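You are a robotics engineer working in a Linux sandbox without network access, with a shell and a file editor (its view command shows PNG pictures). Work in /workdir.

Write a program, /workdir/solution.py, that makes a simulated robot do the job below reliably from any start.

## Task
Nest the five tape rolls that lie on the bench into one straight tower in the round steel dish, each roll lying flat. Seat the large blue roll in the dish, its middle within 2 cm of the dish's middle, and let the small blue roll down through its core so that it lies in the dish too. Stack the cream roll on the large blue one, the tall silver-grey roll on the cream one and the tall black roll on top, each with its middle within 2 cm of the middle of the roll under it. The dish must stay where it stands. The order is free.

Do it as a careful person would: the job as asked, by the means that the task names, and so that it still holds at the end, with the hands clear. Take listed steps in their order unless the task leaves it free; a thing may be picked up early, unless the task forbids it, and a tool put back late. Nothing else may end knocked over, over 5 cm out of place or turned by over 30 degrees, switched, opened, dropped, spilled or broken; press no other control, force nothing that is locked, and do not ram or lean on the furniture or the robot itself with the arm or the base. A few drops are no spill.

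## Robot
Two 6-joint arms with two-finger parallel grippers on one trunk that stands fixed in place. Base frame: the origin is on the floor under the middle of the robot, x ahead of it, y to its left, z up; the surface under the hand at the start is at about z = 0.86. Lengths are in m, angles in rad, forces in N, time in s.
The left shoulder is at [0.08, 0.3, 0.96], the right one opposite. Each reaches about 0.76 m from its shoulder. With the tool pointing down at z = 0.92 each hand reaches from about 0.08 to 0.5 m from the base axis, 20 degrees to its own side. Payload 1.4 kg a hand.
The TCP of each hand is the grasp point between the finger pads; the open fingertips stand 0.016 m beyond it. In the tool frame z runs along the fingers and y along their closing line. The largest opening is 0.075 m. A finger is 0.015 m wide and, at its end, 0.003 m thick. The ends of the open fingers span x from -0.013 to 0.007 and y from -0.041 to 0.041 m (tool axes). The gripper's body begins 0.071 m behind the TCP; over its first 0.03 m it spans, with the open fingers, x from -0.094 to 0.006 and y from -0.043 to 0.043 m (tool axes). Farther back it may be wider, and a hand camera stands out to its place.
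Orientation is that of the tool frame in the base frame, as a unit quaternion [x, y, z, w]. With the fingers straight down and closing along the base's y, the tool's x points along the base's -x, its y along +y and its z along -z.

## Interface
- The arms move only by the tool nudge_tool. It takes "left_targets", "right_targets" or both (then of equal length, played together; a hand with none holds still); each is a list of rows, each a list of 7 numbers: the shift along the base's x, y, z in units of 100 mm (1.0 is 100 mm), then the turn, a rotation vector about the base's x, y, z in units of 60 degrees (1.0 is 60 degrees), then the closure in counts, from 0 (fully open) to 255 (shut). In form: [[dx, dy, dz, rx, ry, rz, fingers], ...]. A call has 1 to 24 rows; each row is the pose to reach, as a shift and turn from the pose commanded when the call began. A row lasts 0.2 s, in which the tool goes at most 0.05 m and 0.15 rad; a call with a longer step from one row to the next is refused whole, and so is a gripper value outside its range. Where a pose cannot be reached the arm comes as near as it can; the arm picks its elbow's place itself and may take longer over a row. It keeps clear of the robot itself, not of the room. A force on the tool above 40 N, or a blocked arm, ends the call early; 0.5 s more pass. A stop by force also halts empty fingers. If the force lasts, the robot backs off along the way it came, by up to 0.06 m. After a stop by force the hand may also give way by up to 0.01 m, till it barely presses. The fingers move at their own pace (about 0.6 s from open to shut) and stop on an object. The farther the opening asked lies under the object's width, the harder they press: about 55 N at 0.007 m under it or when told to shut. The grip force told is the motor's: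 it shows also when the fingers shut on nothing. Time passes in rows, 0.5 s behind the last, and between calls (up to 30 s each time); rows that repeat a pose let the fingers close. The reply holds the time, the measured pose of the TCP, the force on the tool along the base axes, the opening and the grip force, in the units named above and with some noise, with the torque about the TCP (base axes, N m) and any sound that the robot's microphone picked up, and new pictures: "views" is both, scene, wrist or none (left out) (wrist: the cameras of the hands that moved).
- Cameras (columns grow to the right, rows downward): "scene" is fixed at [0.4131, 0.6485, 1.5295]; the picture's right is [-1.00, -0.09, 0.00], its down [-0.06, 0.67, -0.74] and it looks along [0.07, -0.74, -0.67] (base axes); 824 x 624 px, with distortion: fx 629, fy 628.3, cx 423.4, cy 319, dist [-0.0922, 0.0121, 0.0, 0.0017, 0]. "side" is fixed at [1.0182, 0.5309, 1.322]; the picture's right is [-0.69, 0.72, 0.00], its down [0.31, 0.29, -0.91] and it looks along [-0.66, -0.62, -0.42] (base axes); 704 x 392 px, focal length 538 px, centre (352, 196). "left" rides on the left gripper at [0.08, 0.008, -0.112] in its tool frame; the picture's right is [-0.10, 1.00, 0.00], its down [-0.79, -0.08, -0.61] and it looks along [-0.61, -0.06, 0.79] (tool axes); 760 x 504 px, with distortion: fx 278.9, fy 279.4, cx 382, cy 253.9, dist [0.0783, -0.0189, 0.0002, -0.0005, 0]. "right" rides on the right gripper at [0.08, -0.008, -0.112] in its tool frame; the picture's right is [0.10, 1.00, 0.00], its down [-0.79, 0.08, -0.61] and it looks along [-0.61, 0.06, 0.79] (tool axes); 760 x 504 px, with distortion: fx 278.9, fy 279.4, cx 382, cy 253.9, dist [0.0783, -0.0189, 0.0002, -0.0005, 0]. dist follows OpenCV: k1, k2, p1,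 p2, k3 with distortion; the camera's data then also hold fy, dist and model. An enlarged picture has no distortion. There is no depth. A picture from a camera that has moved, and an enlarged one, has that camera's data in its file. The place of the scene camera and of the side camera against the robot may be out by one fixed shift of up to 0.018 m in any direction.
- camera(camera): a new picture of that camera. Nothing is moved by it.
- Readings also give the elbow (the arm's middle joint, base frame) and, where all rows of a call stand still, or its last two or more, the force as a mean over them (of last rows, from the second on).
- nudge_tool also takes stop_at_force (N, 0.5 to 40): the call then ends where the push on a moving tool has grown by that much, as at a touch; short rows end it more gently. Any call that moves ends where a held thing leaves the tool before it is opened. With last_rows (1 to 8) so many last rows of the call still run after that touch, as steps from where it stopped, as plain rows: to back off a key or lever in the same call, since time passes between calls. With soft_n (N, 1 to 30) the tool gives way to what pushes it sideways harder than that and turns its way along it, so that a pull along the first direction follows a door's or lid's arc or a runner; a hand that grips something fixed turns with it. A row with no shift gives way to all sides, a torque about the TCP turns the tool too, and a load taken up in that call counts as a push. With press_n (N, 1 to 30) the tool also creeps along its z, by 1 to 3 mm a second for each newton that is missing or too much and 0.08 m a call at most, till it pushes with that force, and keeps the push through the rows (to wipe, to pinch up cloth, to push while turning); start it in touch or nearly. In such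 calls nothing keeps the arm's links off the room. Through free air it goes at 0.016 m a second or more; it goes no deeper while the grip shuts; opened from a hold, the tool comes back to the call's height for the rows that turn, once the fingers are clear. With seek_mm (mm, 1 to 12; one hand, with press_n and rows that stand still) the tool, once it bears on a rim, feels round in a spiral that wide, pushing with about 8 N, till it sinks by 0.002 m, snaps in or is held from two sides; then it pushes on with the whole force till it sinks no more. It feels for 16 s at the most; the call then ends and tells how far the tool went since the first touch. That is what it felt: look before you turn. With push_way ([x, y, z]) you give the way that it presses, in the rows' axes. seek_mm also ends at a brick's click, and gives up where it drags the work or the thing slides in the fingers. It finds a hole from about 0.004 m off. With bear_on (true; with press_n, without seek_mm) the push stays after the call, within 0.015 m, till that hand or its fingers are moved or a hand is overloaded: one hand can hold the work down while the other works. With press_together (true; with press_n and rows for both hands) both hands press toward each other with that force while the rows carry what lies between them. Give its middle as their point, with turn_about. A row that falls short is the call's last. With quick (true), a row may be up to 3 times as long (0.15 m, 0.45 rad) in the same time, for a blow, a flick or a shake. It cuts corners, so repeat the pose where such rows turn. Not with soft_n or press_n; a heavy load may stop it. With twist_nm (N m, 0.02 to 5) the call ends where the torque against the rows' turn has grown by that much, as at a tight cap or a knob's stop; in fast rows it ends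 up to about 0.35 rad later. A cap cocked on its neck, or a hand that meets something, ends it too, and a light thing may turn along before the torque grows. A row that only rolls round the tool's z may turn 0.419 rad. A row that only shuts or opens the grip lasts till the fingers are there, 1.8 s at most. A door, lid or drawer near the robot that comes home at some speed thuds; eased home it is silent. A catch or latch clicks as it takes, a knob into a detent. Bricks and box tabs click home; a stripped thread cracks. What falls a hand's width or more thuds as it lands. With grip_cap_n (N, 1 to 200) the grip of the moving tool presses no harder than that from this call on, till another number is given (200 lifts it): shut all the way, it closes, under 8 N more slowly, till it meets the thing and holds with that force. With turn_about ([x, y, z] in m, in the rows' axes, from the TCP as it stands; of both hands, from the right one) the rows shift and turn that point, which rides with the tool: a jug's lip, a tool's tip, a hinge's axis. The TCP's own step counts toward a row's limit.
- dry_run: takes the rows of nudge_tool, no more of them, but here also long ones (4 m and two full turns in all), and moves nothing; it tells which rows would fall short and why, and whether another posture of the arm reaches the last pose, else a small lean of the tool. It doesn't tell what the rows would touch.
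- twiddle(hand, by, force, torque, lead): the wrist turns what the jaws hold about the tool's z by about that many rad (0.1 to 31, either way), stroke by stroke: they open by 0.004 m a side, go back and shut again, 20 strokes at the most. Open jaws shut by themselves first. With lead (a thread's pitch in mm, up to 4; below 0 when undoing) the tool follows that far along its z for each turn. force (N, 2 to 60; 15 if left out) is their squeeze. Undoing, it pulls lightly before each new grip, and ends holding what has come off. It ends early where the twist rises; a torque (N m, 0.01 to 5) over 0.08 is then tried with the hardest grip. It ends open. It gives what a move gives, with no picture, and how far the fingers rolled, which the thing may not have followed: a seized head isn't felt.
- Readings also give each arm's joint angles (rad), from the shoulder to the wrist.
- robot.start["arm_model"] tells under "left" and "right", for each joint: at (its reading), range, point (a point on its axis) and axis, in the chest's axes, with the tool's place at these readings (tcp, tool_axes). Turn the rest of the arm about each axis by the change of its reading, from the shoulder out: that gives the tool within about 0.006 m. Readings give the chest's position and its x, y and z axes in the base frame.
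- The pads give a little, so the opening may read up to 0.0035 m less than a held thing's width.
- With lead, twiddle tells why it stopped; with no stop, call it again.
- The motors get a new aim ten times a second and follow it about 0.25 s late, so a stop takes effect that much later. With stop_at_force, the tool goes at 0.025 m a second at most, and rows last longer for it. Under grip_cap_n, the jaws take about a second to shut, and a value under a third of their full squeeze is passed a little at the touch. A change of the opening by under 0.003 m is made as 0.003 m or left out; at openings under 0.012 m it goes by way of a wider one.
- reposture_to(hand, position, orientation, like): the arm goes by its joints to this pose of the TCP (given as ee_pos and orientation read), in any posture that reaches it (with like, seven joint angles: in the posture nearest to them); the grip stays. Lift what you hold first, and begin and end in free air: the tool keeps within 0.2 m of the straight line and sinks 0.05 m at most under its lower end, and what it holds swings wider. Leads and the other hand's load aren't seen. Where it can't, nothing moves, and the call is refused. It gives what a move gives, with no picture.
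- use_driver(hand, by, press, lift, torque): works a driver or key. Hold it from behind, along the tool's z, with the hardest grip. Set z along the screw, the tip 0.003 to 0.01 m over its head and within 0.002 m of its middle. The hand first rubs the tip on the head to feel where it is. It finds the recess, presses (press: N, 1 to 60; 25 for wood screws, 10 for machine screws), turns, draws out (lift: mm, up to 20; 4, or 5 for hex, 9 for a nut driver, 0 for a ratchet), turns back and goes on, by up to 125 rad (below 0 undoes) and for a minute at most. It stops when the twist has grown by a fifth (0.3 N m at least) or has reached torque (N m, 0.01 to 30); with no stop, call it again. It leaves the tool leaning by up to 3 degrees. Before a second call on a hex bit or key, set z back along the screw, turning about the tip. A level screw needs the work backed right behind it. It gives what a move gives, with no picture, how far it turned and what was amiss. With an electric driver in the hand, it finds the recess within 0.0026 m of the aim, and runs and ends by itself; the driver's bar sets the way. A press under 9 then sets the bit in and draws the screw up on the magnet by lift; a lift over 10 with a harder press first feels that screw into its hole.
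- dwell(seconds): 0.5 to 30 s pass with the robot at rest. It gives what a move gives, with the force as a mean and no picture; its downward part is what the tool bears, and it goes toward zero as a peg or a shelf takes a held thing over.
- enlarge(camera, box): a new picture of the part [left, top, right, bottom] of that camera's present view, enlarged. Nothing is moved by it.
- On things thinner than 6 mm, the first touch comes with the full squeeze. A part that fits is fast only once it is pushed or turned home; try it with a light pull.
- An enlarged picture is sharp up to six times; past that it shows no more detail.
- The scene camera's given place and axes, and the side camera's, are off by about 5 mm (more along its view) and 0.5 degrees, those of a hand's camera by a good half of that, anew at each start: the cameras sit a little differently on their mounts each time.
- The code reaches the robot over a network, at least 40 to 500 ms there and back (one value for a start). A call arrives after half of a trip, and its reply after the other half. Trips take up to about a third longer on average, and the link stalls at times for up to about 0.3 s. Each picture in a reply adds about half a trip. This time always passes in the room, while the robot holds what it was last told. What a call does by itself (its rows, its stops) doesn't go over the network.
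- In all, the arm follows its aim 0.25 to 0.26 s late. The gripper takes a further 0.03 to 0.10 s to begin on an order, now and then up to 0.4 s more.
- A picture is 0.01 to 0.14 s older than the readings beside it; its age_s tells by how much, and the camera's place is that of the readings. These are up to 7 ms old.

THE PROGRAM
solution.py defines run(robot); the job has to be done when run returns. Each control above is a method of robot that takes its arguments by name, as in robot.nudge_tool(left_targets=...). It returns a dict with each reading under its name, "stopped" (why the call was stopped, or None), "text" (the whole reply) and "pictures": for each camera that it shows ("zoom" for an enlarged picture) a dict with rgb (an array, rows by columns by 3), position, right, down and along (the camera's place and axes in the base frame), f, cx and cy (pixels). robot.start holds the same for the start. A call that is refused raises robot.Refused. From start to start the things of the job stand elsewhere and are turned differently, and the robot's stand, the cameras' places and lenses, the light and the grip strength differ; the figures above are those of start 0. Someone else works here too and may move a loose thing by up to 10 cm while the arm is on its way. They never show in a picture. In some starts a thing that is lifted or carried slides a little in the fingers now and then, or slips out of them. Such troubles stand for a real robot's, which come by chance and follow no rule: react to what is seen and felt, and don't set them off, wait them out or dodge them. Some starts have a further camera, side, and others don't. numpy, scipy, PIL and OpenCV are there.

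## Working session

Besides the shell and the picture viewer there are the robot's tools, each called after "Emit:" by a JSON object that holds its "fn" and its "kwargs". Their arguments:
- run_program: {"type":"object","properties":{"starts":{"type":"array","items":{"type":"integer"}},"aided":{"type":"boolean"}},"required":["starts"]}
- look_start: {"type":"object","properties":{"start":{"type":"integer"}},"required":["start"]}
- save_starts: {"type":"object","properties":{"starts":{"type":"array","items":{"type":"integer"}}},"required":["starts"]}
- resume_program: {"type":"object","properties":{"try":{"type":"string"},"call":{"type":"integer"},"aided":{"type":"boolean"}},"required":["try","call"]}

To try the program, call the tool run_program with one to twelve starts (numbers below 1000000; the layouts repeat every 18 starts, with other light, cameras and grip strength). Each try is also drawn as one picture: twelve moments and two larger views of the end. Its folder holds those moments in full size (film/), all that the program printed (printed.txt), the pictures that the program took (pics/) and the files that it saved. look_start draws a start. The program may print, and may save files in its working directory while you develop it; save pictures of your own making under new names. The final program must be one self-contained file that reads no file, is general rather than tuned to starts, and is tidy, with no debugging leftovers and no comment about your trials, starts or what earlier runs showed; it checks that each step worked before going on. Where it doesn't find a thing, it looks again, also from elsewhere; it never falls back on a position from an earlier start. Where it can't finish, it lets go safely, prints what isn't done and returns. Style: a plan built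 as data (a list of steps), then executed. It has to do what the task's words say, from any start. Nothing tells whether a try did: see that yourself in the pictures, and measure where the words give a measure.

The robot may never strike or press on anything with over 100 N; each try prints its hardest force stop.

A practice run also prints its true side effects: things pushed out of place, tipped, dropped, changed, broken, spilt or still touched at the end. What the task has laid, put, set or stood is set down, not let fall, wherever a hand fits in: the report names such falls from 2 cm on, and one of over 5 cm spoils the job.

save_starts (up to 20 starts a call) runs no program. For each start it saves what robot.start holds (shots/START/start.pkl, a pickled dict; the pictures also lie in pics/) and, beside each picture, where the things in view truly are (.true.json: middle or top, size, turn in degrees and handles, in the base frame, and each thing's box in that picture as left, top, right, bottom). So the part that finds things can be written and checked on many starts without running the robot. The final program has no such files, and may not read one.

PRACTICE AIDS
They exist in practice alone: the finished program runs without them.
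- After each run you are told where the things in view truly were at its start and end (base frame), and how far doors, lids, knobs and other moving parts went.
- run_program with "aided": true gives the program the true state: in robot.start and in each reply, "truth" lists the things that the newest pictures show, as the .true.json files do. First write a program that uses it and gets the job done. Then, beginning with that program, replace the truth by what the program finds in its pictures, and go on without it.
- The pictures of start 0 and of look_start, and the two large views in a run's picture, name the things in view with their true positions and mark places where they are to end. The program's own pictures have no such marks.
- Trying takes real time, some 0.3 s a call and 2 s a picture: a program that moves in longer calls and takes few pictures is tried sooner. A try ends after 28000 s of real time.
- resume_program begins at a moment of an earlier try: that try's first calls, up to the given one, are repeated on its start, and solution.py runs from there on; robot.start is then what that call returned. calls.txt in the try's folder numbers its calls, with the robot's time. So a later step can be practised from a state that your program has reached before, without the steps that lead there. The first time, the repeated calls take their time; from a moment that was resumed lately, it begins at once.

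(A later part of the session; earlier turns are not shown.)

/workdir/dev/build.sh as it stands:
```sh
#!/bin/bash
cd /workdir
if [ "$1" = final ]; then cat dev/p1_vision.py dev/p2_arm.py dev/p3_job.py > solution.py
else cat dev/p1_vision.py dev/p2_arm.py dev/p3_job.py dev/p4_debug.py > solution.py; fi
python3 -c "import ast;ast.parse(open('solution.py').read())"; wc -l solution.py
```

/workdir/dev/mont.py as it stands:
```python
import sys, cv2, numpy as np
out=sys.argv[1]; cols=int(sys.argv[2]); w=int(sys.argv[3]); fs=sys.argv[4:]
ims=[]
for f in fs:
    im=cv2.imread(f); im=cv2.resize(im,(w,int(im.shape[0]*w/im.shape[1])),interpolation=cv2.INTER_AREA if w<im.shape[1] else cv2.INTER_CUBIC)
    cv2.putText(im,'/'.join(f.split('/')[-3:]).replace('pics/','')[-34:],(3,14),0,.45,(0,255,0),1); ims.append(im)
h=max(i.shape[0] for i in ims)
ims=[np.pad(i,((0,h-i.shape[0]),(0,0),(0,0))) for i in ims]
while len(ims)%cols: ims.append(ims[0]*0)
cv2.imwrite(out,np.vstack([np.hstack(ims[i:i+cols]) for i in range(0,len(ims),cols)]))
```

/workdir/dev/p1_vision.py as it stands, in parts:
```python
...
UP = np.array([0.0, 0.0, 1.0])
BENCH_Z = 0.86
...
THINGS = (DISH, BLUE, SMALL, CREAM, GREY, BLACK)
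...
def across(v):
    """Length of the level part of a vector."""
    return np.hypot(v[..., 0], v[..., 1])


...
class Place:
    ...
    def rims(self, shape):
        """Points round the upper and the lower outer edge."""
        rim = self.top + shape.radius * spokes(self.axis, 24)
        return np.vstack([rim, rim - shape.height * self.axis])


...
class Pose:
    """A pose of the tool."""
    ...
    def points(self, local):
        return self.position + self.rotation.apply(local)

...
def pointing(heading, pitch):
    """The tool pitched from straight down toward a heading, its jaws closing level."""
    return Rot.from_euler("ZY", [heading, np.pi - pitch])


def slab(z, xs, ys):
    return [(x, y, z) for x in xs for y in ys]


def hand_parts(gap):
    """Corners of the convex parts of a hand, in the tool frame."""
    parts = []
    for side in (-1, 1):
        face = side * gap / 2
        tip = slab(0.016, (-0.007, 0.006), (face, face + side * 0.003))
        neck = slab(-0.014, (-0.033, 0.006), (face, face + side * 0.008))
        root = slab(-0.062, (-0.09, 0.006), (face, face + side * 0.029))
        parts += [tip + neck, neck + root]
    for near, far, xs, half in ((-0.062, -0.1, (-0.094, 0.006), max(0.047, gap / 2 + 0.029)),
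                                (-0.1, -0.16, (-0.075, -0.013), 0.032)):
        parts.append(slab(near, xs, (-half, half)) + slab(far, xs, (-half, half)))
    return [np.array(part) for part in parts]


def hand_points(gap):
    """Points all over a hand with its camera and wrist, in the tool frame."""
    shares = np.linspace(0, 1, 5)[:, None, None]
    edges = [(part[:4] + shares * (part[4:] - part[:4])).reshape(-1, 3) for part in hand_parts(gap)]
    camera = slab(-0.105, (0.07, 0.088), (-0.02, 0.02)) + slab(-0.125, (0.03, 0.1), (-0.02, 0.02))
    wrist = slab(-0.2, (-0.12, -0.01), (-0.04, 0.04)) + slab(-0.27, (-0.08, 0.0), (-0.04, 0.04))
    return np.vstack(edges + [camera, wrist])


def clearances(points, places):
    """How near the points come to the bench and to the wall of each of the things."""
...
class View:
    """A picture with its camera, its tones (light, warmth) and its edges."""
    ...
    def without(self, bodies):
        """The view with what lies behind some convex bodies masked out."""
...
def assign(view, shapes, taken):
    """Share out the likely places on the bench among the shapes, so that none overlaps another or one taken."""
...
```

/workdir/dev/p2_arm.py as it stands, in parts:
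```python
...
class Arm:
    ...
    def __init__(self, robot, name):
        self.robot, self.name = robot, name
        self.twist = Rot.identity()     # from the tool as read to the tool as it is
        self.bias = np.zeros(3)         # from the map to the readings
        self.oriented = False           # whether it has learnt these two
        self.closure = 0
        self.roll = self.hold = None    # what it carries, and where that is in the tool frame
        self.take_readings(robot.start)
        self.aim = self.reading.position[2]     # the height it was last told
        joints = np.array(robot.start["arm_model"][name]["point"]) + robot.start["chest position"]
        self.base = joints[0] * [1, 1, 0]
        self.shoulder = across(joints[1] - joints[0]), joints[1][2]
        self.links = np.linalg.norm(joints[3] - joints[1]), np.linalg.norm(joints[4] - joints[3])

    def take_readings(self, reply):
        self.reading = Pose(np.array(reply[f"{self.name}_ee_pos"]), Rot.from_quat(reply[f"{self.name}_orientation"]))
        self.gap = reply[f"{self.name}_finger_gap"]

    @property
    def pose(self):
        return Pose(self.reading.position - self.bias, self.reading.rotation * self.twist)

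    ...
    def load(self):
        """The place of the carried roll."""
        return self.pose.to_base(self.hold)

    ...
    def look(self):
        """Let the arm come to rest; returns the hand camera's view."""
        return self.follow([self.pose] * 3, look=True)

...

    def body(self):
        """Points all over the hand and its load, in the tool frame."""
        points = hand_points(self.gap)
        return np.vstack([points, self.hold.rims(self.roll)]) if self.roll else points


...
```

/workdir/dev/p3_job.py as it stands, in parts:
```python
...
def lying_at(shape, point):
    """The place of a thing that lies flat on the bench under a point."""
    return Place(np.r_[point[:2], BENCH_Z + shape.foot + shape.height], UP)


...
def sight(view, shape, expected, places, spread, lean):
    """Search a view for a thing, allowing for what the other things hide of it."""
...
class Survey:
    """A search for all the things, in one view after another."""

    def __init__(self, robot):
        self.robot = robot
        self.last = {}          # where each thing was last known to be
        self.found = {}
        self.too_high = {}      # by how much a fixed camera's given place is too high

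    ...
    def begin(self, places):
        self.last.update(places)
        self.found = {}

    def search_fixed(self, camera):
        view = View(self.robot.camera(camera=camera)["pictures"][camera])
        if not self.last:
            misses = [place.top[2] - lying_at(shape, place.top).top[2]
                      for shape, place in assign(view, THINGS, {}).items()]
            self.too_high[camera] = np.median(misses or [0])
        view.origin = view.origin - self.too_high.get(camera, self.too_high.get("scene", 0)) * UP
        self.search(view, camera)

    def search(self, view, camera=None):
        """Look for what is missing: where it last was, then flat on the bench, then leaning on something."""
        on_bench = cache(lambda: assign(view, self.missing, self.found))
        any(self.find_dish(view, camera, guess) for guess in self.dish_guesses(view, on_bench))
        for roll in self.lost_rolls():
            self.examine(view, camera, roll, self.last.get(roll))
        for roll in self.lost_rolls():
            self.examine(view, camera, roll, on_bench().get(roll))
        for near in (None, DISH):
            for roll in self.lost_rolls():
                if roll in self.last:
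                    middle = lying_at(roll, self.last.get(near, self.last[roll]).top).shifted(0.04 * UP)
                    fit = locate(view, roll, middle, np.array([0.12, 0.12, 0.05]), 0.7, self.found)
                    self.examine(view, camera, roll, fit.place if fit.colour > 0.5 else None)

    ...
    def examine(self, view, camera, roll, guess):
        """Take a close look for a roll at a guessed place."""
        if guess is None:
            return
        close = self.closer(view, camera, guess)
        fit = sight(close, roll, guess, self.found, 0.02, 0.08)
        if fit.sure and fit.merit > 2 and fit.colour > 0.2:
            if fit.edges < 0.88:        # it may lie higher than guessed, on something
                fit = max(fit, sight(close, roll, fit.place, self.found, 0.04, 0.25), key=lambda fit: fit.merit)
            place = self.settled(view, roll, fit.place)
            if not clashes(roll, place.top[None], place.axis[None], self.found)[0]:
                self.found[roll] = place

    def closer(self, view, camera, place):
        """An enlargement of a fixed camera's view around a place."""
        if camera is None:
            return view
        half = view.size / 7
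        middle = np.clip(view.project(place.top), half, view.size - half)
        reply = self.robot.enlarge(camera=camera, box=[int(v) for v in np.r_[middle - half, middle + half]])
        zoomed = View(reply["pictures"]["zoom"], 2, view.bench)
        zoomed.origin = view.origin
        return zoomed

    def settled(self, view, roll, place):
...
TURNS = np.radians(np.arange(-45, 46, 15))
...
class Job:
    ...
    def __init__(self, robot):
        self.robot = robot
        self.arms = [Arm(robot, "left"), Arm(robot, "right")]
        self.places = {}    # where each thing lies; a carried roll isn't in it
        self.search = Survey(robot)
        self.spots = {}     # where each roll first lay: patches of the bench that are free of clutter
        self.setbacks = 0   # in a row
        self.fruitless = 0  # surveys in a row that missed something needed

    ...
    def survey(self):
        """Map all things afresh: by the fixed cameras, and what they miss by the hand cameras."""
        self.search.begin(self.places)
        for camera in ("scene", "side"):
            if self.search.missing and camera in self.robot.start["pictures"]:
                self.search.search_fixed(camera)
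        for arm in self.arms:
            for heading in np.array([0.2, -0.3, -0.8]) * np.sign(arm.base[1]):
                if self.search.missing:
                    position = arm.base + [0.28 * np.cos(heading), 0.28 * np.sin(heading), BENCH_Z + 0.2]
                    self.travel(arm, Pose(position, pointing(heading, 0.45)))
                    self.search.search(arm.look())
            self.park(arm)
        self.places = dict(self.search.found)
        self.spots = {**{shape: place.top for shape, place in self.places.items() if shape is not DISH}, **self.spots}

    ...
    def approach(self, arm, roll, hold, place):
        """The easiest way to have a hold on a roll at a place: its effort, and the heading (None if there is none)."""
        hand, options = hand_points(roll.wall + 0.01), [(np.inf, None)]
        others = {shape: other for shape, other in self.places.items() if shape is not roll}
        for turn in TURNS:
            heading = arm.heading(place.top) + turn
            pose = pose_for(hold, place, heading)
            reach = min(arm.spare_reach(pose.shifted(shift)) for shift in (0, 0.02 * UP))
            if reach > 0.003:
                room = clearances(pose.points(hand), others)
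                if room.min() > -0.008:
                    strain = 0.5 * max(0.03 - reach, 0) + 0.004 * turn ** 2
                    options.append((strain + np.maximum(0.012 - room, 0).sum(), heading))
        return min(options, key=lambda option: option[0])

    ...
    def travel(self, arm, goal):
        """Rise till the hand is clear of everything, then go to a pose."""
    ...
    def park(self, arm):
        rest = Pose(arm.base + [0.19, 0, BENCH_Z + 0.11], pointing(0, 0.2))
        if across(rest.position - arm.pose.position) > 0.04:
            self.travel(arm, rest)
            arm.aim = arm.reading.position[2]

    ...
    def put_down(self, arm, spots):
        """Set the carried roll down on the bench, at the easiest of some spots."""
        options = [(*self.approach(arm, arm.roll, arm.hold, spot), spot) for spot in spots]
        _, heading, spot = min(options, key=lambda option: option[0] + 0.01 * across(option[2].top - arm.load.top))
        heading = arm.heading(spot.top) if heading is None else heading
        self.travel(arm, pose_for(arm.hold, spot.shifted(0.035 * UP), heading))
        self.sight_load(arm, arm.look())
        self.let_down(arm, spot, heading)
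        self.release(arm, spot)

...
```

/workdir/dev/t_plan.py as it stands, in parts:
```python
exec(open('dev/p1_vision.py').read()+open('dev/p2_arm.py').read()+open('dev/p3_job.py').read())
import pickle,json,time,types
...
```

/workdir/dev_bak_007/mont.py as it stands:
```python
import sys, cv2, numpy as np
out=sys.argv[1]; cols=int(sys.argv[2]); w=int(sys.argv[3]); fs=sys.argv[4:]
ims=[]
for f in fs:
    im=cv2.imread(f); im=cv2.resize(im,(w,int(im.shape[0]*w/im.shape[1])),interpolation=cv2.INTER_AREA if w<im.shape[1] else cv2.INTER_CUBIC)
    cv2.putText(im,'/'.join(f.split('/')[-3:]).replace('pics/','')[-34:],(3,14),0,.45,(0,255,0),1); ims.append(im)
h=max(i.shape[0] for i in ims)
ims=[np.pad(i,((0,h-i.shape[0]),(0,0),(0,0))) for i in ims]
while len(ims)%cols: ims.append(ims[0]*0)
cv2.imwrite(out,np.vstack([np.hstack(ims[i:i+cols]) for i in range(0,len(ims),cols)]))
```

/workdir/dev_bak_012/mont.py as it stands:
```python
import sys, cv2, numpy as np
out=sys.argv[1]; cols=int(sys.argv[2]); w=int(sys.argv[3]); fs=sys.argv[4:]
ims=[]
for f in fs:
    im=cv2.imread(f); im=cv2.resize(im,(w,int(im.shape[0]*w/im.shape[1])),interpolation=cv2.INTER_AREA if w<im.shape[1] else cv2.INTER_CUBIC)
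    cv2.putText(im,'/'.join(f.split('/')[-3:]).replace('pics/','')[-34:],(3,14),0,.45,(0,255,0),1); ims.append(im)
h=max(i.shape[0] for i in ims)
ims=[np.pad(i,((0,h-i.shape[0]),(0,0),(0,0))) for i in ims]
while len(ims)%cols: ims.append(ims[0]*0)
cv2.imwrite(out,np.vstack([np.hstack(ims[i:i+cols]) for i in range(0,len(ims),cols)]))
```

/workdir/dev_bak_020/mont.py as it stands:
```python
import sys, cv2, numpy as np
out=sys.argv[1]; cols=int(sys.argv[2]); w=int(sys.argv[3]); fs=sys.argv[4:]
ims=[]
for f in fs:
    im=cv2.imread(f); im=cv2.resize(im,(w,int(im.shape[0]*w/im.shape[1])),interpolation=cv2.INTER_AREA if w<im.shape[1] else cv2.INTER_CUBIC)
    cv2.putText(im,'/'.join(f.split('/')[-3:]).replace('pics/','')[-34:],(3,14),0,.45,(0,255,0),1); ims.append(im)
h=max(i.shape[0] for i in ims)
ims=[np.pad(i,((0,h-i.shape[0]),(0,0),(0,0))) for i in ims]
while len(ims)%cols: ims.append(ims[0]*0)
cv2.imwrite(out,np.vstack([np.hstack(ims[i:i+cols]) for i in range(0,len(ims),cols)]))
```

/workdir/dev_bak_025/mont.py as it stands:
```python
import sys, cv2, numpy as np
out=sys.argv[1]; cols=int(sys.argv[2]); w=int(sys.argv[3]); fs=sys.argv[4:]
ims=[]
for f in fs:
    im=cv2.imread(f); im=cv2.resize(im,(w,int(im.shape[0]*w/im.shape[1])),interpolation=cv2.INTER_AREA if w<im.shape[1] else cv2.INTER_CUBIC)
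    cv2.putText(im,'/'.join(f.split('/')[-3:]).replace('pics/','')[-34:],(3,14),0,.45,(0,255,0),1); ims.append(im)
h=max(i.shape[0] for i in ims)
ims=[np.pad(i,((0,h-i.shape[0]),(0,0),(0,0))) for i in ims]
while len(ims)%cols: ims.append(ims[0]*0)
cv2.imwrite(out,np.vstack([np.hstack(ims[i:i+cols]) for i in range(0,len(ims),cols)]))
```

```bash
cd /workdir; for f in runs/026_start67/pics/*_right.png runs/026_start67/pics/*_left.png; do b=$(basename $f .png); n=$((10#${b%_*})); if [ $n -gt 125 ] && [ $n -lt 185 ]; then python3 -c "
import json;j=json.load(open('${f%.png}.json'));print('$b',[round(x,3) for x in j['position']],[round(x,2) for x in j['along']])"; fi; done | sort | head -20; python3 - <<'E'
import pickle,glob,numpy as np,json
for f in sorted(glob.glob('/workdir/runs/02[356]_*/pics/000_scene.json')):
    j=json.load(open(f)); print(f.split('/')[3][-2:],np.round(j['position'],2),end=' ')
E
```

```text
143_right [0.286, 0.091, 0.991] [0.19, 0.97, -0.18]
144_right [0.295, 0.121, 0.968] [0.16, 0.98, -0.12]
146_right [0.294, 0.124, 0.967] [0.16, 0.98, -0.11]
147_right [0.294, 0.124, 0.967] [0.16, 0.98, -0.12]
148_right [0.294, 0.124, 0.967] [0.16, 0.98, -0.12]
171_left [0.221, 0.208, 1.044] [0.75, -0.45, -0.49]
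174_left [0.245, 0.323, 0.995] [0.89, -0.19, -0.41]
176_left [0.257, 0.32, 0.977] [0.88, -0.22, -0.42]
177_left [0.255, 0.318, 0.973] [0.87, -0.23, -0.44]
178_left [0.253, 0.318, 0.94] [0.87, -0.23, -0.44]
180_left [0.249, 0.317, 0.973] [0.86, -0.22, -0.47]
184_left [0.301, 0.105, 1.025] [0.85, -0.32, -0.42]
40 [0.9  0.57 1.61] 42 [ 0.92 -0.61  1.53] 43 [ 0.07 -0.57  1.68] 44 [ 0.95 -0.53  1.69] 45 [ 0.78 -0.44  1.79] 46 [ 0.63 -0.43  1.77] 47 [0.83 0.49 1.62] 48 [ 0.77 -0.55  1.61] 49 [ 0.91 -0.42  1.7 ] 50 [ 1.01 -0.53  1.59] 51 [ 0.81 -0.71  1.62] 52 [0.9  0.33 1.75] 53 [ 0.94 -0.45  1.64] 54 [ 0.93 -0.51  1.59] 55 [0.55 0.64 1.65] 56 [0.91 0.48 1.68] 57 [0.99 0.37 1.63] 58 [ 0.78 -0.49  1.64] 59 [ 0.89 -0.5   1.66] 60 [ 1.04 -0.26  1.68] 61 [ 0.32 -0.79  1.58] 62 [ 1.   -0.59  1.6 ] 63 [0.96 0.58 1.57] 64 [0.94 0.68 1.59] 65 [0.97 0.34 1.63] 66 [ 0.87 -0.38  1.7 ] 67 [-0.4   0.87  1.66] 68 [1.08 0.11 1.74] 73 [0.92 0.63 1.47] 76 [ 0.68 -0.48  1.71] 
```

```bash
cd /workdir; ls shots | wc -l; python3 - <<'E'
import pickle,glob,numpy as np,json,os,re
seen={}
for f in glob.glob('/workdir/runs/*/pics/000_scene.json'):
    s=int(re.search(r'start(\d+)',f)[1]); seen[s]=(json.load(open(f))['position'],os.path.exists(f.replace('scene','side')))
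for f in glob.glob('/workdir/shots/*/start.pkl'):
    p=pickle.load(open(f,'rb'))['pictures']; seen[int(f.split('/')[-2])]=(p['scene']['position'],'side' in p)
print(len(seen), sum(v[1] for v in seen.values()))
for s,(p,side) in sorted(seen.items()):
    if p[0]<0.45: print(s,np.round(p,2),side)
E
```

```text
18
71 71
0 [0.41 0.65 1.53] True
2 [0.38 0.59 1.71] True
10 [0.41 0.87 1.56] True
28 [0.37 1.06 1.87] True
43 [ 0.07 -0.57  1.68] True
61 [ 0.32 -0.79  1.58] True
67 [-0.4   0.87  1.66] True
```

Emit:
{"fn": "save_starts", "kwargs": {"starts": [200,201,202,203,204,205,206,207,208,209,210,211,212,213,214,215,216,217,218,219]}}

```text
shots/200: start.pkl, pics/000_scene.true.json, pics/000_right.true.json, pics/000_left.true.json, pics/000_side.true.json
shots/201: start.pkl, pics/000_scene.true.json, pics/000_right.true.json, pics/000_left.true.json, pics/000_side.true.json
shots/202: start.pkl, pics/000_scene.true.json, pics/000_right.true.json, pics/000_left.true.json, pics/000_side.true.json
shots/203: start.pkl, pics/000_scene.true.json, pics/000_right.true.json, pics/000_left.true.json, pics/000_side.true.json
shots/204: start.pkl, pics/000_scene.true.json, pics/000_right.true.json, pics/000_left.true.json, pics/000_side.true.json
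shots/205: start.pkl, pics/000_scene.true.json, pics/000_right.true.json, pics/000_left.true.json, pics/000_side.true.json
shots/206: start.pkl, pics/000_scene.true.json, pics/000_right.true.json, pics/000_left.true.json, pics/000_side.true.json
shots/207: start.pkl, pics/000_scene.true.json, pics/000_right.true.json, pics/000_left.true.json, pics/000_side.true.json
shots/208: start.pkl, pics/000_scene.true.json, pics/000_right.true.json, pics/000_left.true.json, pics/000_side.true.json
shots/209: start.pkl, pics/000_scene.true.json, pics/000_right.true.json, pics/000_left.true.json, pics/000_side.true.json
shots/210: start.pkl, pics/000_scene.true.json, pics/000_right.true.json, pics/000_left.true.json, pics/000_side.true.json
shots/211: start.pkl, pics/000_scene.true.json, pics/000_right.true.json, pics/000_left.true.json, pics/000_side.true.json
shots/212: start.pkl, pics/000_scene.true.json, pics/000_right.true.json, pics/000_left.true.json, pics/000_side.true.json
shots/213: start.pkl, pics/000_scene.true.json, pics/000_right.true.json, pics/000_left.true.json, pics/000_side.true.json
start 214: the simulator could not run this start; take another
shots/215: start.pkl, pics/000_scene.true.json, pics/000_right.true.json, pics/000_left.true.json, pics/000_side.true.json
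shots/216: start.pkl, pics/000_scene.true.json, pics/000_right.true.json, pics/000_left.true.json, pics/000_side.true.json
shots/217: start.pkl, pics/000_scene.true.json, pics/000_right.true.json, pics/000_left.true.json, pics/000_side.true.json
shots/218: start.pkl, pics/000_scene.true.json, pics/000_right.true.json, pics/000_left.true.json, pics/000_side.true.json
shots/219: start.pkl, pics/000_scene.true.json, pics/000_right.true.json, pics/000_left.true.json, pics/000_side.true.json
```

```bash
cd /workdir; python3 - <<'E'
def sub(p,a,b):
    s=open(p).read(); assert a in s,a; open(p,'w').write(s.replace(a,b))
A,J='dev/p2_arm.py','dev/p3_job.py'
sub(A,'''        self.links = np''','''        self.rest = Pose(self.base + [0.19, 0, BENCH_Z + 0.11], pointing(0, 0.2))
        self.links = np''')
sub(A,'''        self.gap = reply[f"{self.name}_finger_gap"]
''','''        self.gap, self.elbow = reply[f"{self.name}_finger_gap"], np.array(reply[f"{self.name}_elbow"])
''')
sub(A,'''    def body(self):''','''    def bulk(self):
        """Corners of the convex parts of the whole arm."""
        wrist = self.pose.points([[-0.044, 0, -0.24], [-0.044, 0, -0.15]])
        joints = [self.base + self.shoulder[1] * UP, self.elbow, *wrist]
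        cube = np.array(list(product((-0.04, 0.04), repeat=3)))
        links = [np.vstack([start + cube, end + cube]) for start, end in zip(joints, joints[1:])]
        return links + [self.pose.points(part) for part in hand_parts(self.gap) + [CAMERA]]

    def body(self):''')
sub('dev/p1_vision.py','''    camera = slab(-0.105, (0.07, 0.088), (-0.02, 0.02)) + slab(-0.125, (0.03, 0.1), (-0.02, 0.02))
''','')
sub('dev/p1_vision.py',"np.vstack(edges + [camera, wrist])","np.vstack(edges + [CAMERA, wrist])")
sub('dev/p1_vision.py','''def hand_parts(gap):''','''CAMERA = slab(-0.105, (0.07, 0.088), (-0.02, 0.02)) + slab(-0.125, (0.03, 0.1), (-0.02, 0.02))


def hand_parts(gap):''')
sub(J,'''    def __init__(self, robot):
        self.robot = robot
        self.last = {} ''','''    def __init__(self, robot, arms):
        self.robot, self.arms = robot, arms
        self.last = {} ''')
s=open(J).read()
old=s[s.index("    def search_fixed(self, camera):"):s.index("    def search(self, view, camera=None):")]
sub(J,old,'''    def past_arms(self, view):
        return view.without([part for arm in self.arms for part in arm.bulk()])

    def search_fixed(self):
        """Look for what is missing with the fixed cameras; the first survey also learns their height."""
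        for camera in ("scene", "side"):
            if self.missing and camera in self.robot.start["pictures"]:
                view = self.past_arms(View(self.robot.camera(camera=camera)["pictures"][camera]))
                if not self.last and camera not in self.too_high:
                    misses = [place.top[2] - lying_at(shape, place.top).top[2]
                              for shape, place in assign(view, THINGS, {}).items()]
                    self.too_high[camera] = np.median(misses or [0])
                view.origin = view.origin - self.too_high.get(camera, self.too_high["scene"]) * UP
                self.search(view, camera)

''')
sub(J,'''        zoomed.origin = view.origin
        return zoomed
''','''        zoomed.origin = view.origin
        return self.past_arms(zoomed)
''')
sub(J,'''                fit = max(fit, sight(close, roll, fit.place, self.found, 0.04, 0.25), key=lambda fit: fit.merit)
''','''                wider = sight(close, roll, fit.place, self.found, 0.04, 0.25)
                fit = wider if wider.merit > 1.2 * fit.merit and wider.edges > fit.edges + 0.08 else fit
''')
sub(J,"self.search = Survey(robot)","self.search = Survey(robot, self.arms)")
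s=open(J).read()
old=s[s.index('        """Map all things afresh'):s.index("            self.park(arm)\n        self.places = dict")]
sub(J,old,'''        """Map all things afresh: by the fixed cameras, then again with an arm moved, and by its camera."""
        self.search.begin(self.places)
        self.search.search_fixed()
        for arm in self.arms:
            for heading in np.array([0.2, -0.3, -0.8]) * np.sign(arm.base[1]):
                if self.search.missing:
                    position = arm.base + [0.28 * np.cos(heading), 0.28 * np.sin(heading), BENCH_Z + 0.2]
                    self.travel(arm, Pose(position, pointing(heading, 0.45)))
                    self.search.search_fixed()
                if self.search.missing:
                    self.search.search(arm.look())
''')
sub(J,'''        others = {shape: other for shape, other in self.places.items() if shape is not roll}
        for turn in TURNS:''','''        others = {shape: other for shape, other in self.places.items() if shape is not roll}
        idle = next(other.rest.position for other in self.arms if other is not arm)
        for turn in TURNS:''')
sub(J,'''                room = clearances(pose.points(hand), others)
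                if room.min() > -0.008:
''','''                points = pose.points(hand)
                room = clearances(points, others)
                if room.min() > -0.008 and across(np.vstack([points, place.rims(roll)]) - idle).min() > 0.13:
''')
sub(J,'''        rest = Pose(arm.base + [0.19, 0, BENCH_Z + 0.11], pointing(0, 0.2))
        if across(rest.position - arm.pose.position) > 0.04:
            self.travel(arm, rest)
''','''        if across(arm.rest.position - arm.pose.position) > 0.04:
            self.travel(arm, arm.rest)
''')
sub(J,'''        options = [(*self.approach(arm, arm.roll, arm.hold, spot), spot) for spot in spots]
        _, heading, spot = min(options, key=lambda option: option[0] + 0.01 * across(option[2].top - arm.load.top))
''','''        spots = sorted(spots, key=lambda spot: across(spot.top - arm.load.top))
        options = [(*self.approach(arm, arm.roll, arm.hold, spot), spot) for spot in spots]
        _, heading, spot = min(options, key=lambda option: option[0] + 0.01 * across(option[2].top - arm.load.top))
''')
E
cat > dev/p6_noside.py <<'E'


_run1 = run
def run(robot):
    robot.start['pictures'].pop('side', None)
    _run1(robot)
E
dev/build.sh; cat dev/p6_noside.py >> solution.py; cat dev/t_plan.py | head -30
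```

```text
1286 solution.py
exec(open('dev/p1_vision.py').read()+open('dev/p2_arm.py').read()+open('dev/p3_job.py').read())
import pickle,json,time,types
order=[BLUE,DISH,SMALL,CREAM,GREY,BLACK]
for s in range(18):
    d=pickle.load(open(f'shots/{s}/start.pkl','rb')); T=json.load(open(f'shots/{s}/pics/000_scene.true.json'))['things']
    j=Job(types.SimpleNamespace(start=d)); j.places={sh:lying_at(sh,np.array(t['centre'])) for sh,t in zip(order,T)}
    j.spots={sh:p.top for sh,p in j.places.items() if sh is not DISH}
    line='%2d'%s; t0=time.time()
    for st in PLAN:
        goal=seat(st,j.places[st.base]); line+=' |'
        for k in range(3):
            m=j.route(st.roll,goal)
            line+=' %s%2.0f%s e%2.0f'%(m.arm.name[0],np.degrees(np.arccos(-m.hold.axis[2])),'-+'[int(m.hold.top[1]>0)],m.effort*1e3)
            j.places[st.roll]=m.goal
            if m.goal is goal: break
    print(line,'%.1f'%(time.time()-t0))
```

Emit:
{"fn": "run_program", "kwargs": {"starts": [67,43], "aided": true}}

```text
start 67: the program ran to its end; ended at 2570 s after 1117 calls; force stops 0; side effects: none; picture: runs/029_start67/film.png
truly, at the start (base frame, m): masking tape middle [0.459, -0.126, 0.872], turned -86.0 degrees; screw dish middle [0.411, 0.07, 0.881], turned -3.0 degrees; insulating tape middle [0.594, -0.195, 0.869], turned -72.0 degrees; masking tape middle [0.36, 0.24, 0.872], turned 8.0 degrees; duct tape middle [0.438, 0.394, 0.884], turned 157.0 degrees; duct tape middle [0.565, -0.37, 0.884], turned 169.0 degrees; sponge middle [0.61, 0.38, 0.876]; brass gear middle [0.63, 0.24, 0.866], turned -90.0 degrees; drive pulley middle [0.6, 0.185, 0.867], turned -90.0 degrees; nylon pinion middle [0.66, 0.175, 0.866], turned -90.0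 degrees; stripped tape transport middle [0.615, 0.1, 0.868], turned -87.0 degrees; bath start key middle [0.598, 0.565, 0.901], slid to -0.0 (shut 0.0, open 0.002); push rivet middle [0.624, -0.094, 0.863], turned -37.0 degrees; 2.5 x 4 mm tapping screw middle [0.631, -0.099, 0.863], turned -90.0 degrees; 3 x 8 mm tapping screw middle [0.617, -0.084, 0.862], turned 15.0 degrees; 2.5 x 4 mm tapping screw middle [0.624, -0.09, 0.863], turned -90.0 degrees
truly, at the end (base frame, m): masking tape middle [0.459, -0.126, 0.872], turned -86.0 degrees; screw dish middle [0.411, 0.07, 0.881], turned -3.0 degrees; insulating tape middle [0.594, -0.195, 0.869], turned -72.0 degrees; masking tape middle [0.36, 0.24, 0.872], turned 8.0 degrees; duct tape middle [0.438, 0.394, 0.884], turned 157.0 degrees; duct tape middle [0.565, -0.37, 0.884], turned 169.0 degrees; sponge middle [0.61, 0.38, 0.876]; drive pulley middle [0.6, 0.185, 0.867], turned -90.0 degrees; felt oil applicator middle [0.38, -0.66, 0.886], turned -90.0 degrees; brass gear middle [0.63, 0.24, 0.866], turned -90.0 degrees; wire basket middle [0.435, 0.64, 0.897], turned -90.0 degrees; drip tray middle [0.435, 0.64, 0.868], turned -90.0 degrees; stripped tape transport middle [0.615, 0.1, 0.868], turned -87.0 degrees; nylon pinion middle [0.66, 0.175, 0.866], turned -90.0 degrees; input selector middle [0.625, -0.52, 0.891], turned to -55.0 degrees (shut -55.0, open 55.0); 3 x 8 mm tapping screw middle [0.617, -0.084, 0.862], turned 15.0 degrees
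truly, parts that move: bath start key slides from 0 (shut) to 2 (open) mm: -0 at the start, -0 to -0 on the way, -0 at the end; input selector turns from -55 (shut) to 55 (open) degrees: -55 at the start, -55 to -55 on the way, -55 at the end; bath lid turns from 0 (shut) to 100 (open) degrees: -0 at the start, -0 to -0 on the way, -0 at the end; bath timer turns from -45 (shut) to 45 (open) degrees: 0 at the start, 0 to 0 on the way, 0 at the end; volume knob turns from -135 (shut) to 135 (open) degrees: -135 at the start, -135 to -135 on the way, -135 at the end
ere.
Setback: no hand can take the large blue roll anywhere.
Setback: no hand can take the large blue roll anywhere.
Setback: no hand can take the large blue roll anywhere.
Setback: no hand can take the large blue roll anywhere.
Setback: no hand can take the large blue roll anywhere.
Setback: no hand can take the large blue roll anywhere.
Setback: no hand can take the large blue roll anywhere.
Setback: no hand can take the large blue roll anywhere.
Setback: no hand can take the large blue roll anywhere.
Setback: no hand can take the large blue roll anywhere.
Setback: no hand can take the large blue roll anywhere.
Setback: no hand can take the large blue roll anywhere.
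Setback: no hand can take the large blue roll anywhere.
Setback: no hand can take the large blue roll anywhere.
Setback: no hand can take the large blue roll anywhere.
Setback: no hand can take the large blue roll anywhere.
Setback: no hand can take the large blue roll anywhere.
Setback: no hand can take the large blue roll anywhere.
Setback: no hand can take the large blue roll anywhere.
Setback: no hand can take the large blue roll anywhere.
Setback: no hand can take the large blue roll anywhere.
Setback: no hand can take the large blue roll anywhere.
Setback: no hand can take the large blue roll anywhere.
Setback: no hand can take the large blue roll anywhere.
Setback: no hand can take the large blue roll anywhere.
Setback: no hand can take the large blue roll anywhere.
Setback: no hand can take the large blue roll anywhere.
Setback: no hand can take the large blue roll anywhere.
Setback: no hand can take the large blue roll anywhere.
Setback: no hand can take the large blue roll anywhere.
Setback: no hand can take the large blue roll anywhere.
Setback: no hand can take the large blue roll anywhere.
Setback: no hand can take the large blue roll anywhere.
Setback: no hand can take the large blue roll anywhere.
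Setback: no hand can take the large blue roll anywhere.
Setback: no hand can take the large blue roll anywhere.
Setback: no hand can take the large blue roll anywhere.
Setback: no hand can take the large blue roll anywhere.
Setback: no hand can take the large blue roll anywhere.
Not done: the large blue roll isn't seated in the dish.
Not done: the small blue roll isn't seated in the large blue roll.
Not done: the cream roll isn't seated on the large blue roll.
Not done: the silver-grey roll isn't seated on the cream roll.
Not done: the black roll isn't seated on the silver-grey roll.

start 43: the program ran to its end; ended at 399 s after 169 calls; force stops 0; side effects: none; picture: runs/029_start43/film.png
truly, at the start (base frame, m): masking tape middle [0.484, -0.289, 0.872], turned 14.0 degrees; screw dish middle [0.497, -0.024, 0.881], turned -84.0 degrees; insulating tape middle [0.595, -0.153, 0.869], turned -2.0 degrees; masking tape middle [0.471, 0.188, 0.872], turned 122.0 degrees; duct tape middle [0.526, 0.374, 0.884], turned -69.0 degrees; duct tape middle [0.674, -0.29, 0.884], turned -32.0 degrees; felt oil applicator middle [0.48, -0.71, 0.886], turned -90.0 degrees; sponge middle [0.71, 0.33, 0.876]; wire basket middle [0.535, 0.59, 0.897], turned -90.0 degrees; drip tray middle [0.535, 0.59, 0.868], turned -90.0 degrees; tin of oiled felt middle [0.58, -0.755, 0.866], turned -90.0 degrees; drive pulley middle [0.7, 0.135, 0.867], turned -90.0 degrees; brass gear middle [0.73, 0.19, 0.866], turned -90.0 degrees; flat screwdriver middle [0.675, -0.68, 0.875], turned -87.0 degrees; bath start key middle [0.698, 0.515, 0.901], slid to -0.0 (shut 0.0, open 0.002); input selector middle [0.725, -0.57, 0.891], turned to -55.0 degrees (shut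 -55.0, open 55.0)
truly, at the end (base frame, m): masking tape middle [0.499, -0.028, 0.886], turned 45.0 degrees; screw dish middle [0.497, -0.024, 0.881], turned -84.0 degrees; insulating tape middle [0.497, -0.022, 0.883], turned 16.0 degrees; masking tape middle [0.499, -0.028, 0.911], turned 115.0 degrees; duct tape middle [0.498, -0.027, 0.948], turned -106.0 degrees; duct tape middle [0.5, -0.023, 0.996], turned -18.0 degrees; wire basket middle [0.535, 0.59, 0.897], turned -90.0 degrees; drip tray middle [0.535, 0.59, 0.868], turned -90.0 degrees
truly, parts that move: bath start key slides from 0 (shut) to 2 (open) mm: -0 at the start, -0 to -0 on the way, -0 at the end; input selector turns from -55 (shut) to 55 (open) degrees: -55 at the start, -55 to -55 on the way, -55 at the end; vice screw bar turns from 0 (shut) to 200 (open) degrees: 0 at the start, 0 to 0 on the way, 0 at the end; vice jaw slides from 0 (shut) to 80 (open) mm: 0 at the start, 0 to 0 on the way, 0 at the end; volume knob turns from -135 (shut) to 135 (open) degrees: -135 at the start, -135 to -135 on the way, -135 at the end; bath timer turns from -45 (shut) to 45 (open) degrees: 0 at the start, 0 to 0 on the way, 0 at the end; bath lid turns from 0 (shut) to 100 (open) degrees: -0 at the start, -0 to -0 on the way, -0 at the end
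The tower stands in the dish.
```

```bash
cd /workdir; head -40 runs/029_start67/log.txt | cut -c1-190; grep -- "-> {" runs/029_start67/log.txt | cut -c1-200 | sed -n '1,3p;40p'; python3 dev/mont.py /tmp/m.png 3 420 runs/029_start67/fits/00{1,2,3,4,5,6}.jpg
```

```text
0 CLEAR_HANDS
1   move l 14 ask [0 0 70] got [-17 -0 62] z950 F3 gap 75.0/0  left hand out of reach, approached as far as the arm can: row 10 (row 10: joint 4 at its end (1 is at the shoulder); short by 0
2   move l 17 ask [-231 1 20] got [-230 1 16] z966 F2 gap 75.0/0  
3   move r 9 ask [0 0 70] got [-1 0 64] z951 F2 gap 75.0/0  
4   move r 12 ask [-147 -3 19] got [-145 -4 25] z976 F3 gap 75.0/0  
4 SURVEY
6   fit#1 silve e0.96 c1.0 m8.3 OK d [1 -0 -1] ax [0.3 0. ] err [3 4 -5] T[438 394 908] t0
7   fit#2 black e0.86 c1.0 m5.5 OK d [9 -12 -6] ax [0.1 0.3] err [5 -3 -8] T[565 -370 908] t0
7   fit#3 black e0.86 c1.0 m5.5 OK d [3 -4 -2] ax [0.  0.4] err [8 -6 -10] T[565 -370 908] t0
8   move l 9 ask [83 56 94] got [83 56 97] z1063 F4 gap 75.0/0  
10   fit#4 dish e0.88 c1.0 m1.8 OK d [2 -2 -3] ax [-0. -0.] err [-0 5 -3] T[411 70 902] t0
11   fit#5 cream e0.95 c1.0 m7.9 OK d [3 -2 -2] ax [0.2 0. ] err [2 4 -4] T[360 240 884] t0
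12   move l 6 ask [0 0 0] got [0 0 0] z1063 F3 gap 75.0/0  
13   move l 11 ask [-7 -139 -3] got [-9 -137 -4] z1059 F4 gap 75.0/0  
15   move l 6 ask [0 0 0] got [0 -0 0] z1059 F3 gap 75.0/0  
15   fit#6 large e0.94 c1.0 m8.4 OK d [18 -27 -26] ax [ 2.5 -2.5] err [10 17 -30] T[459 -126 884] t0
15   fit#7 small e0.66 c0.5 m2.0 NO d [10 -14 -5] ax [ 3.5 -7.4] err [-28 69 -7] T[594 -195 878] t0
16   move l 11 ask [-71 -119 1] got [-69 -117 -0] z1059 F3 gap 75.0/0  
18   move l 6 ask [0 0 0] got [0 -0 0] z1059 F4 gap 75.0/0  
18   fit#8 small e0.68 c0.5 m2.0 OK d [19 -16 -8] ax [ 5.  -4.2] err [-15 53 -9] T[594 -195 878] t0
19   move l 14 ask [-6 199 -89] got [-9 192 -88] z971 F3 gap 75.0/0  
20   move r 9 ask [83 -54 85] got [82 -50 86] z1062 F2 gap 75.0/0  
22   move r 6 ask [0 0 0] got [0 -0 0] z1062 F1 gap 75.0/0  
22   fit#9 small e0.86 c0.8 m5.1 OK d [-26 -10 18] ax [-7.8 -2.7] err [58 2 19] T[594 -195 878] t0
22   fit#10 small e0.89 c0.9 m5.4 OK d [-12 -5 7] ax [-7.7 -1.4] err [46 -3 25] T[594 -195 878] t0
23   move r 9 ask [-84 52 -92] got [-81 47 -90] z971 F2 gap 75.0/0  
23    -> {'silve': '[436 401 908]', 'black': '[560 -360 908]', 'dish': '[407 78 902]', 'cream': '[358 247 885]', 'large': '[469 -109 855]', 'small': '[652 -193 897]'}
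23 ROUTE large 
23    -> left pitch 20 hold [-4 -46 3] effort [inf] to [407 78 898]
23 TROUBLE no hand can take the large blue roll anywhere
23 CLEAR_HANDS
23 SURVEY
25   fit#11 dish e0.00 c0.0 m-0.0 NO d [0 0 0] ax [0. 0.] err [-4 8 0] T[411 70 902] t0
26   fit#12 black e0.89 c1.0 m5.8 OK d [10 -13 -8] ax [0.  0.3] err [5 -3 -8] T[565 -370 908] t0
27   fit#13 silve e0.96 c1.0 m8.3 OK d [5 -3 -5] ax [0.3 0. ] err [3 4 -5] T[438 394 908] t0
28   fit#14 small e0.00 c0.0 m-0.0 NO d [0 0 0] ax [-7.8 -2.7] err [58 2 19] T[594 -195 878] t0
29   fit#15 cream e0.93 c1.0 m5.3 OK d [4 -3 -4] ax [0.1 0.1] err [2 4 -3] T[360 240 884] t0
30   fit#16 large e0.00 c0.0 m-0.0 NO d [0 0 0] ax [ 2.5 -2.5] err [10 17 -30] T[459 -126 884] t0
30   fit#17 small e0.61 c1.0 m0.8 NO d [-20 -150 25] ax [  1.3 -29.5] err [38 -148 65] T[594 -195 878] t0
31   fit#18 small e0.69 c1.0 m1.3 OK d [2 -7 -4] ax [  0.2 -29.7] err [40 -156 61] T[594 -195 878] t0
23    -> {'silve': '[436 401 908]', 'black': '[560 -360 908]', 'dish': '[407 78 902]', 'cream': '[358 247 885]', 'large': '[469 -109 855]', 'small': '[652 -193 897]'}
53    -> {'black': '[560 -360 908]', 'silve': '[436 401 908]', 'cream': '[358 247 885]', 'dish': '[407 78 902]', 'large': '[478 -132 854]', 'small': '[571 -142 874]'}
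80    -> {'silve': '[436 401 908]', 'black': '[560 -360 908]', 'cream': '[358 247 885]', 'dish': '[407 78 902]', 'small': '[646 -41 938]', 'large': '[478 -133 853]'}
1088    -> {'silve': '[436 401 908]', 'black': '[560 -360 908]', 'cream': '[358 247 885]', 'dish': '[407 78 902]', 'large': '[479 -134 853]', 'small': '[624 -206 833]'}
```

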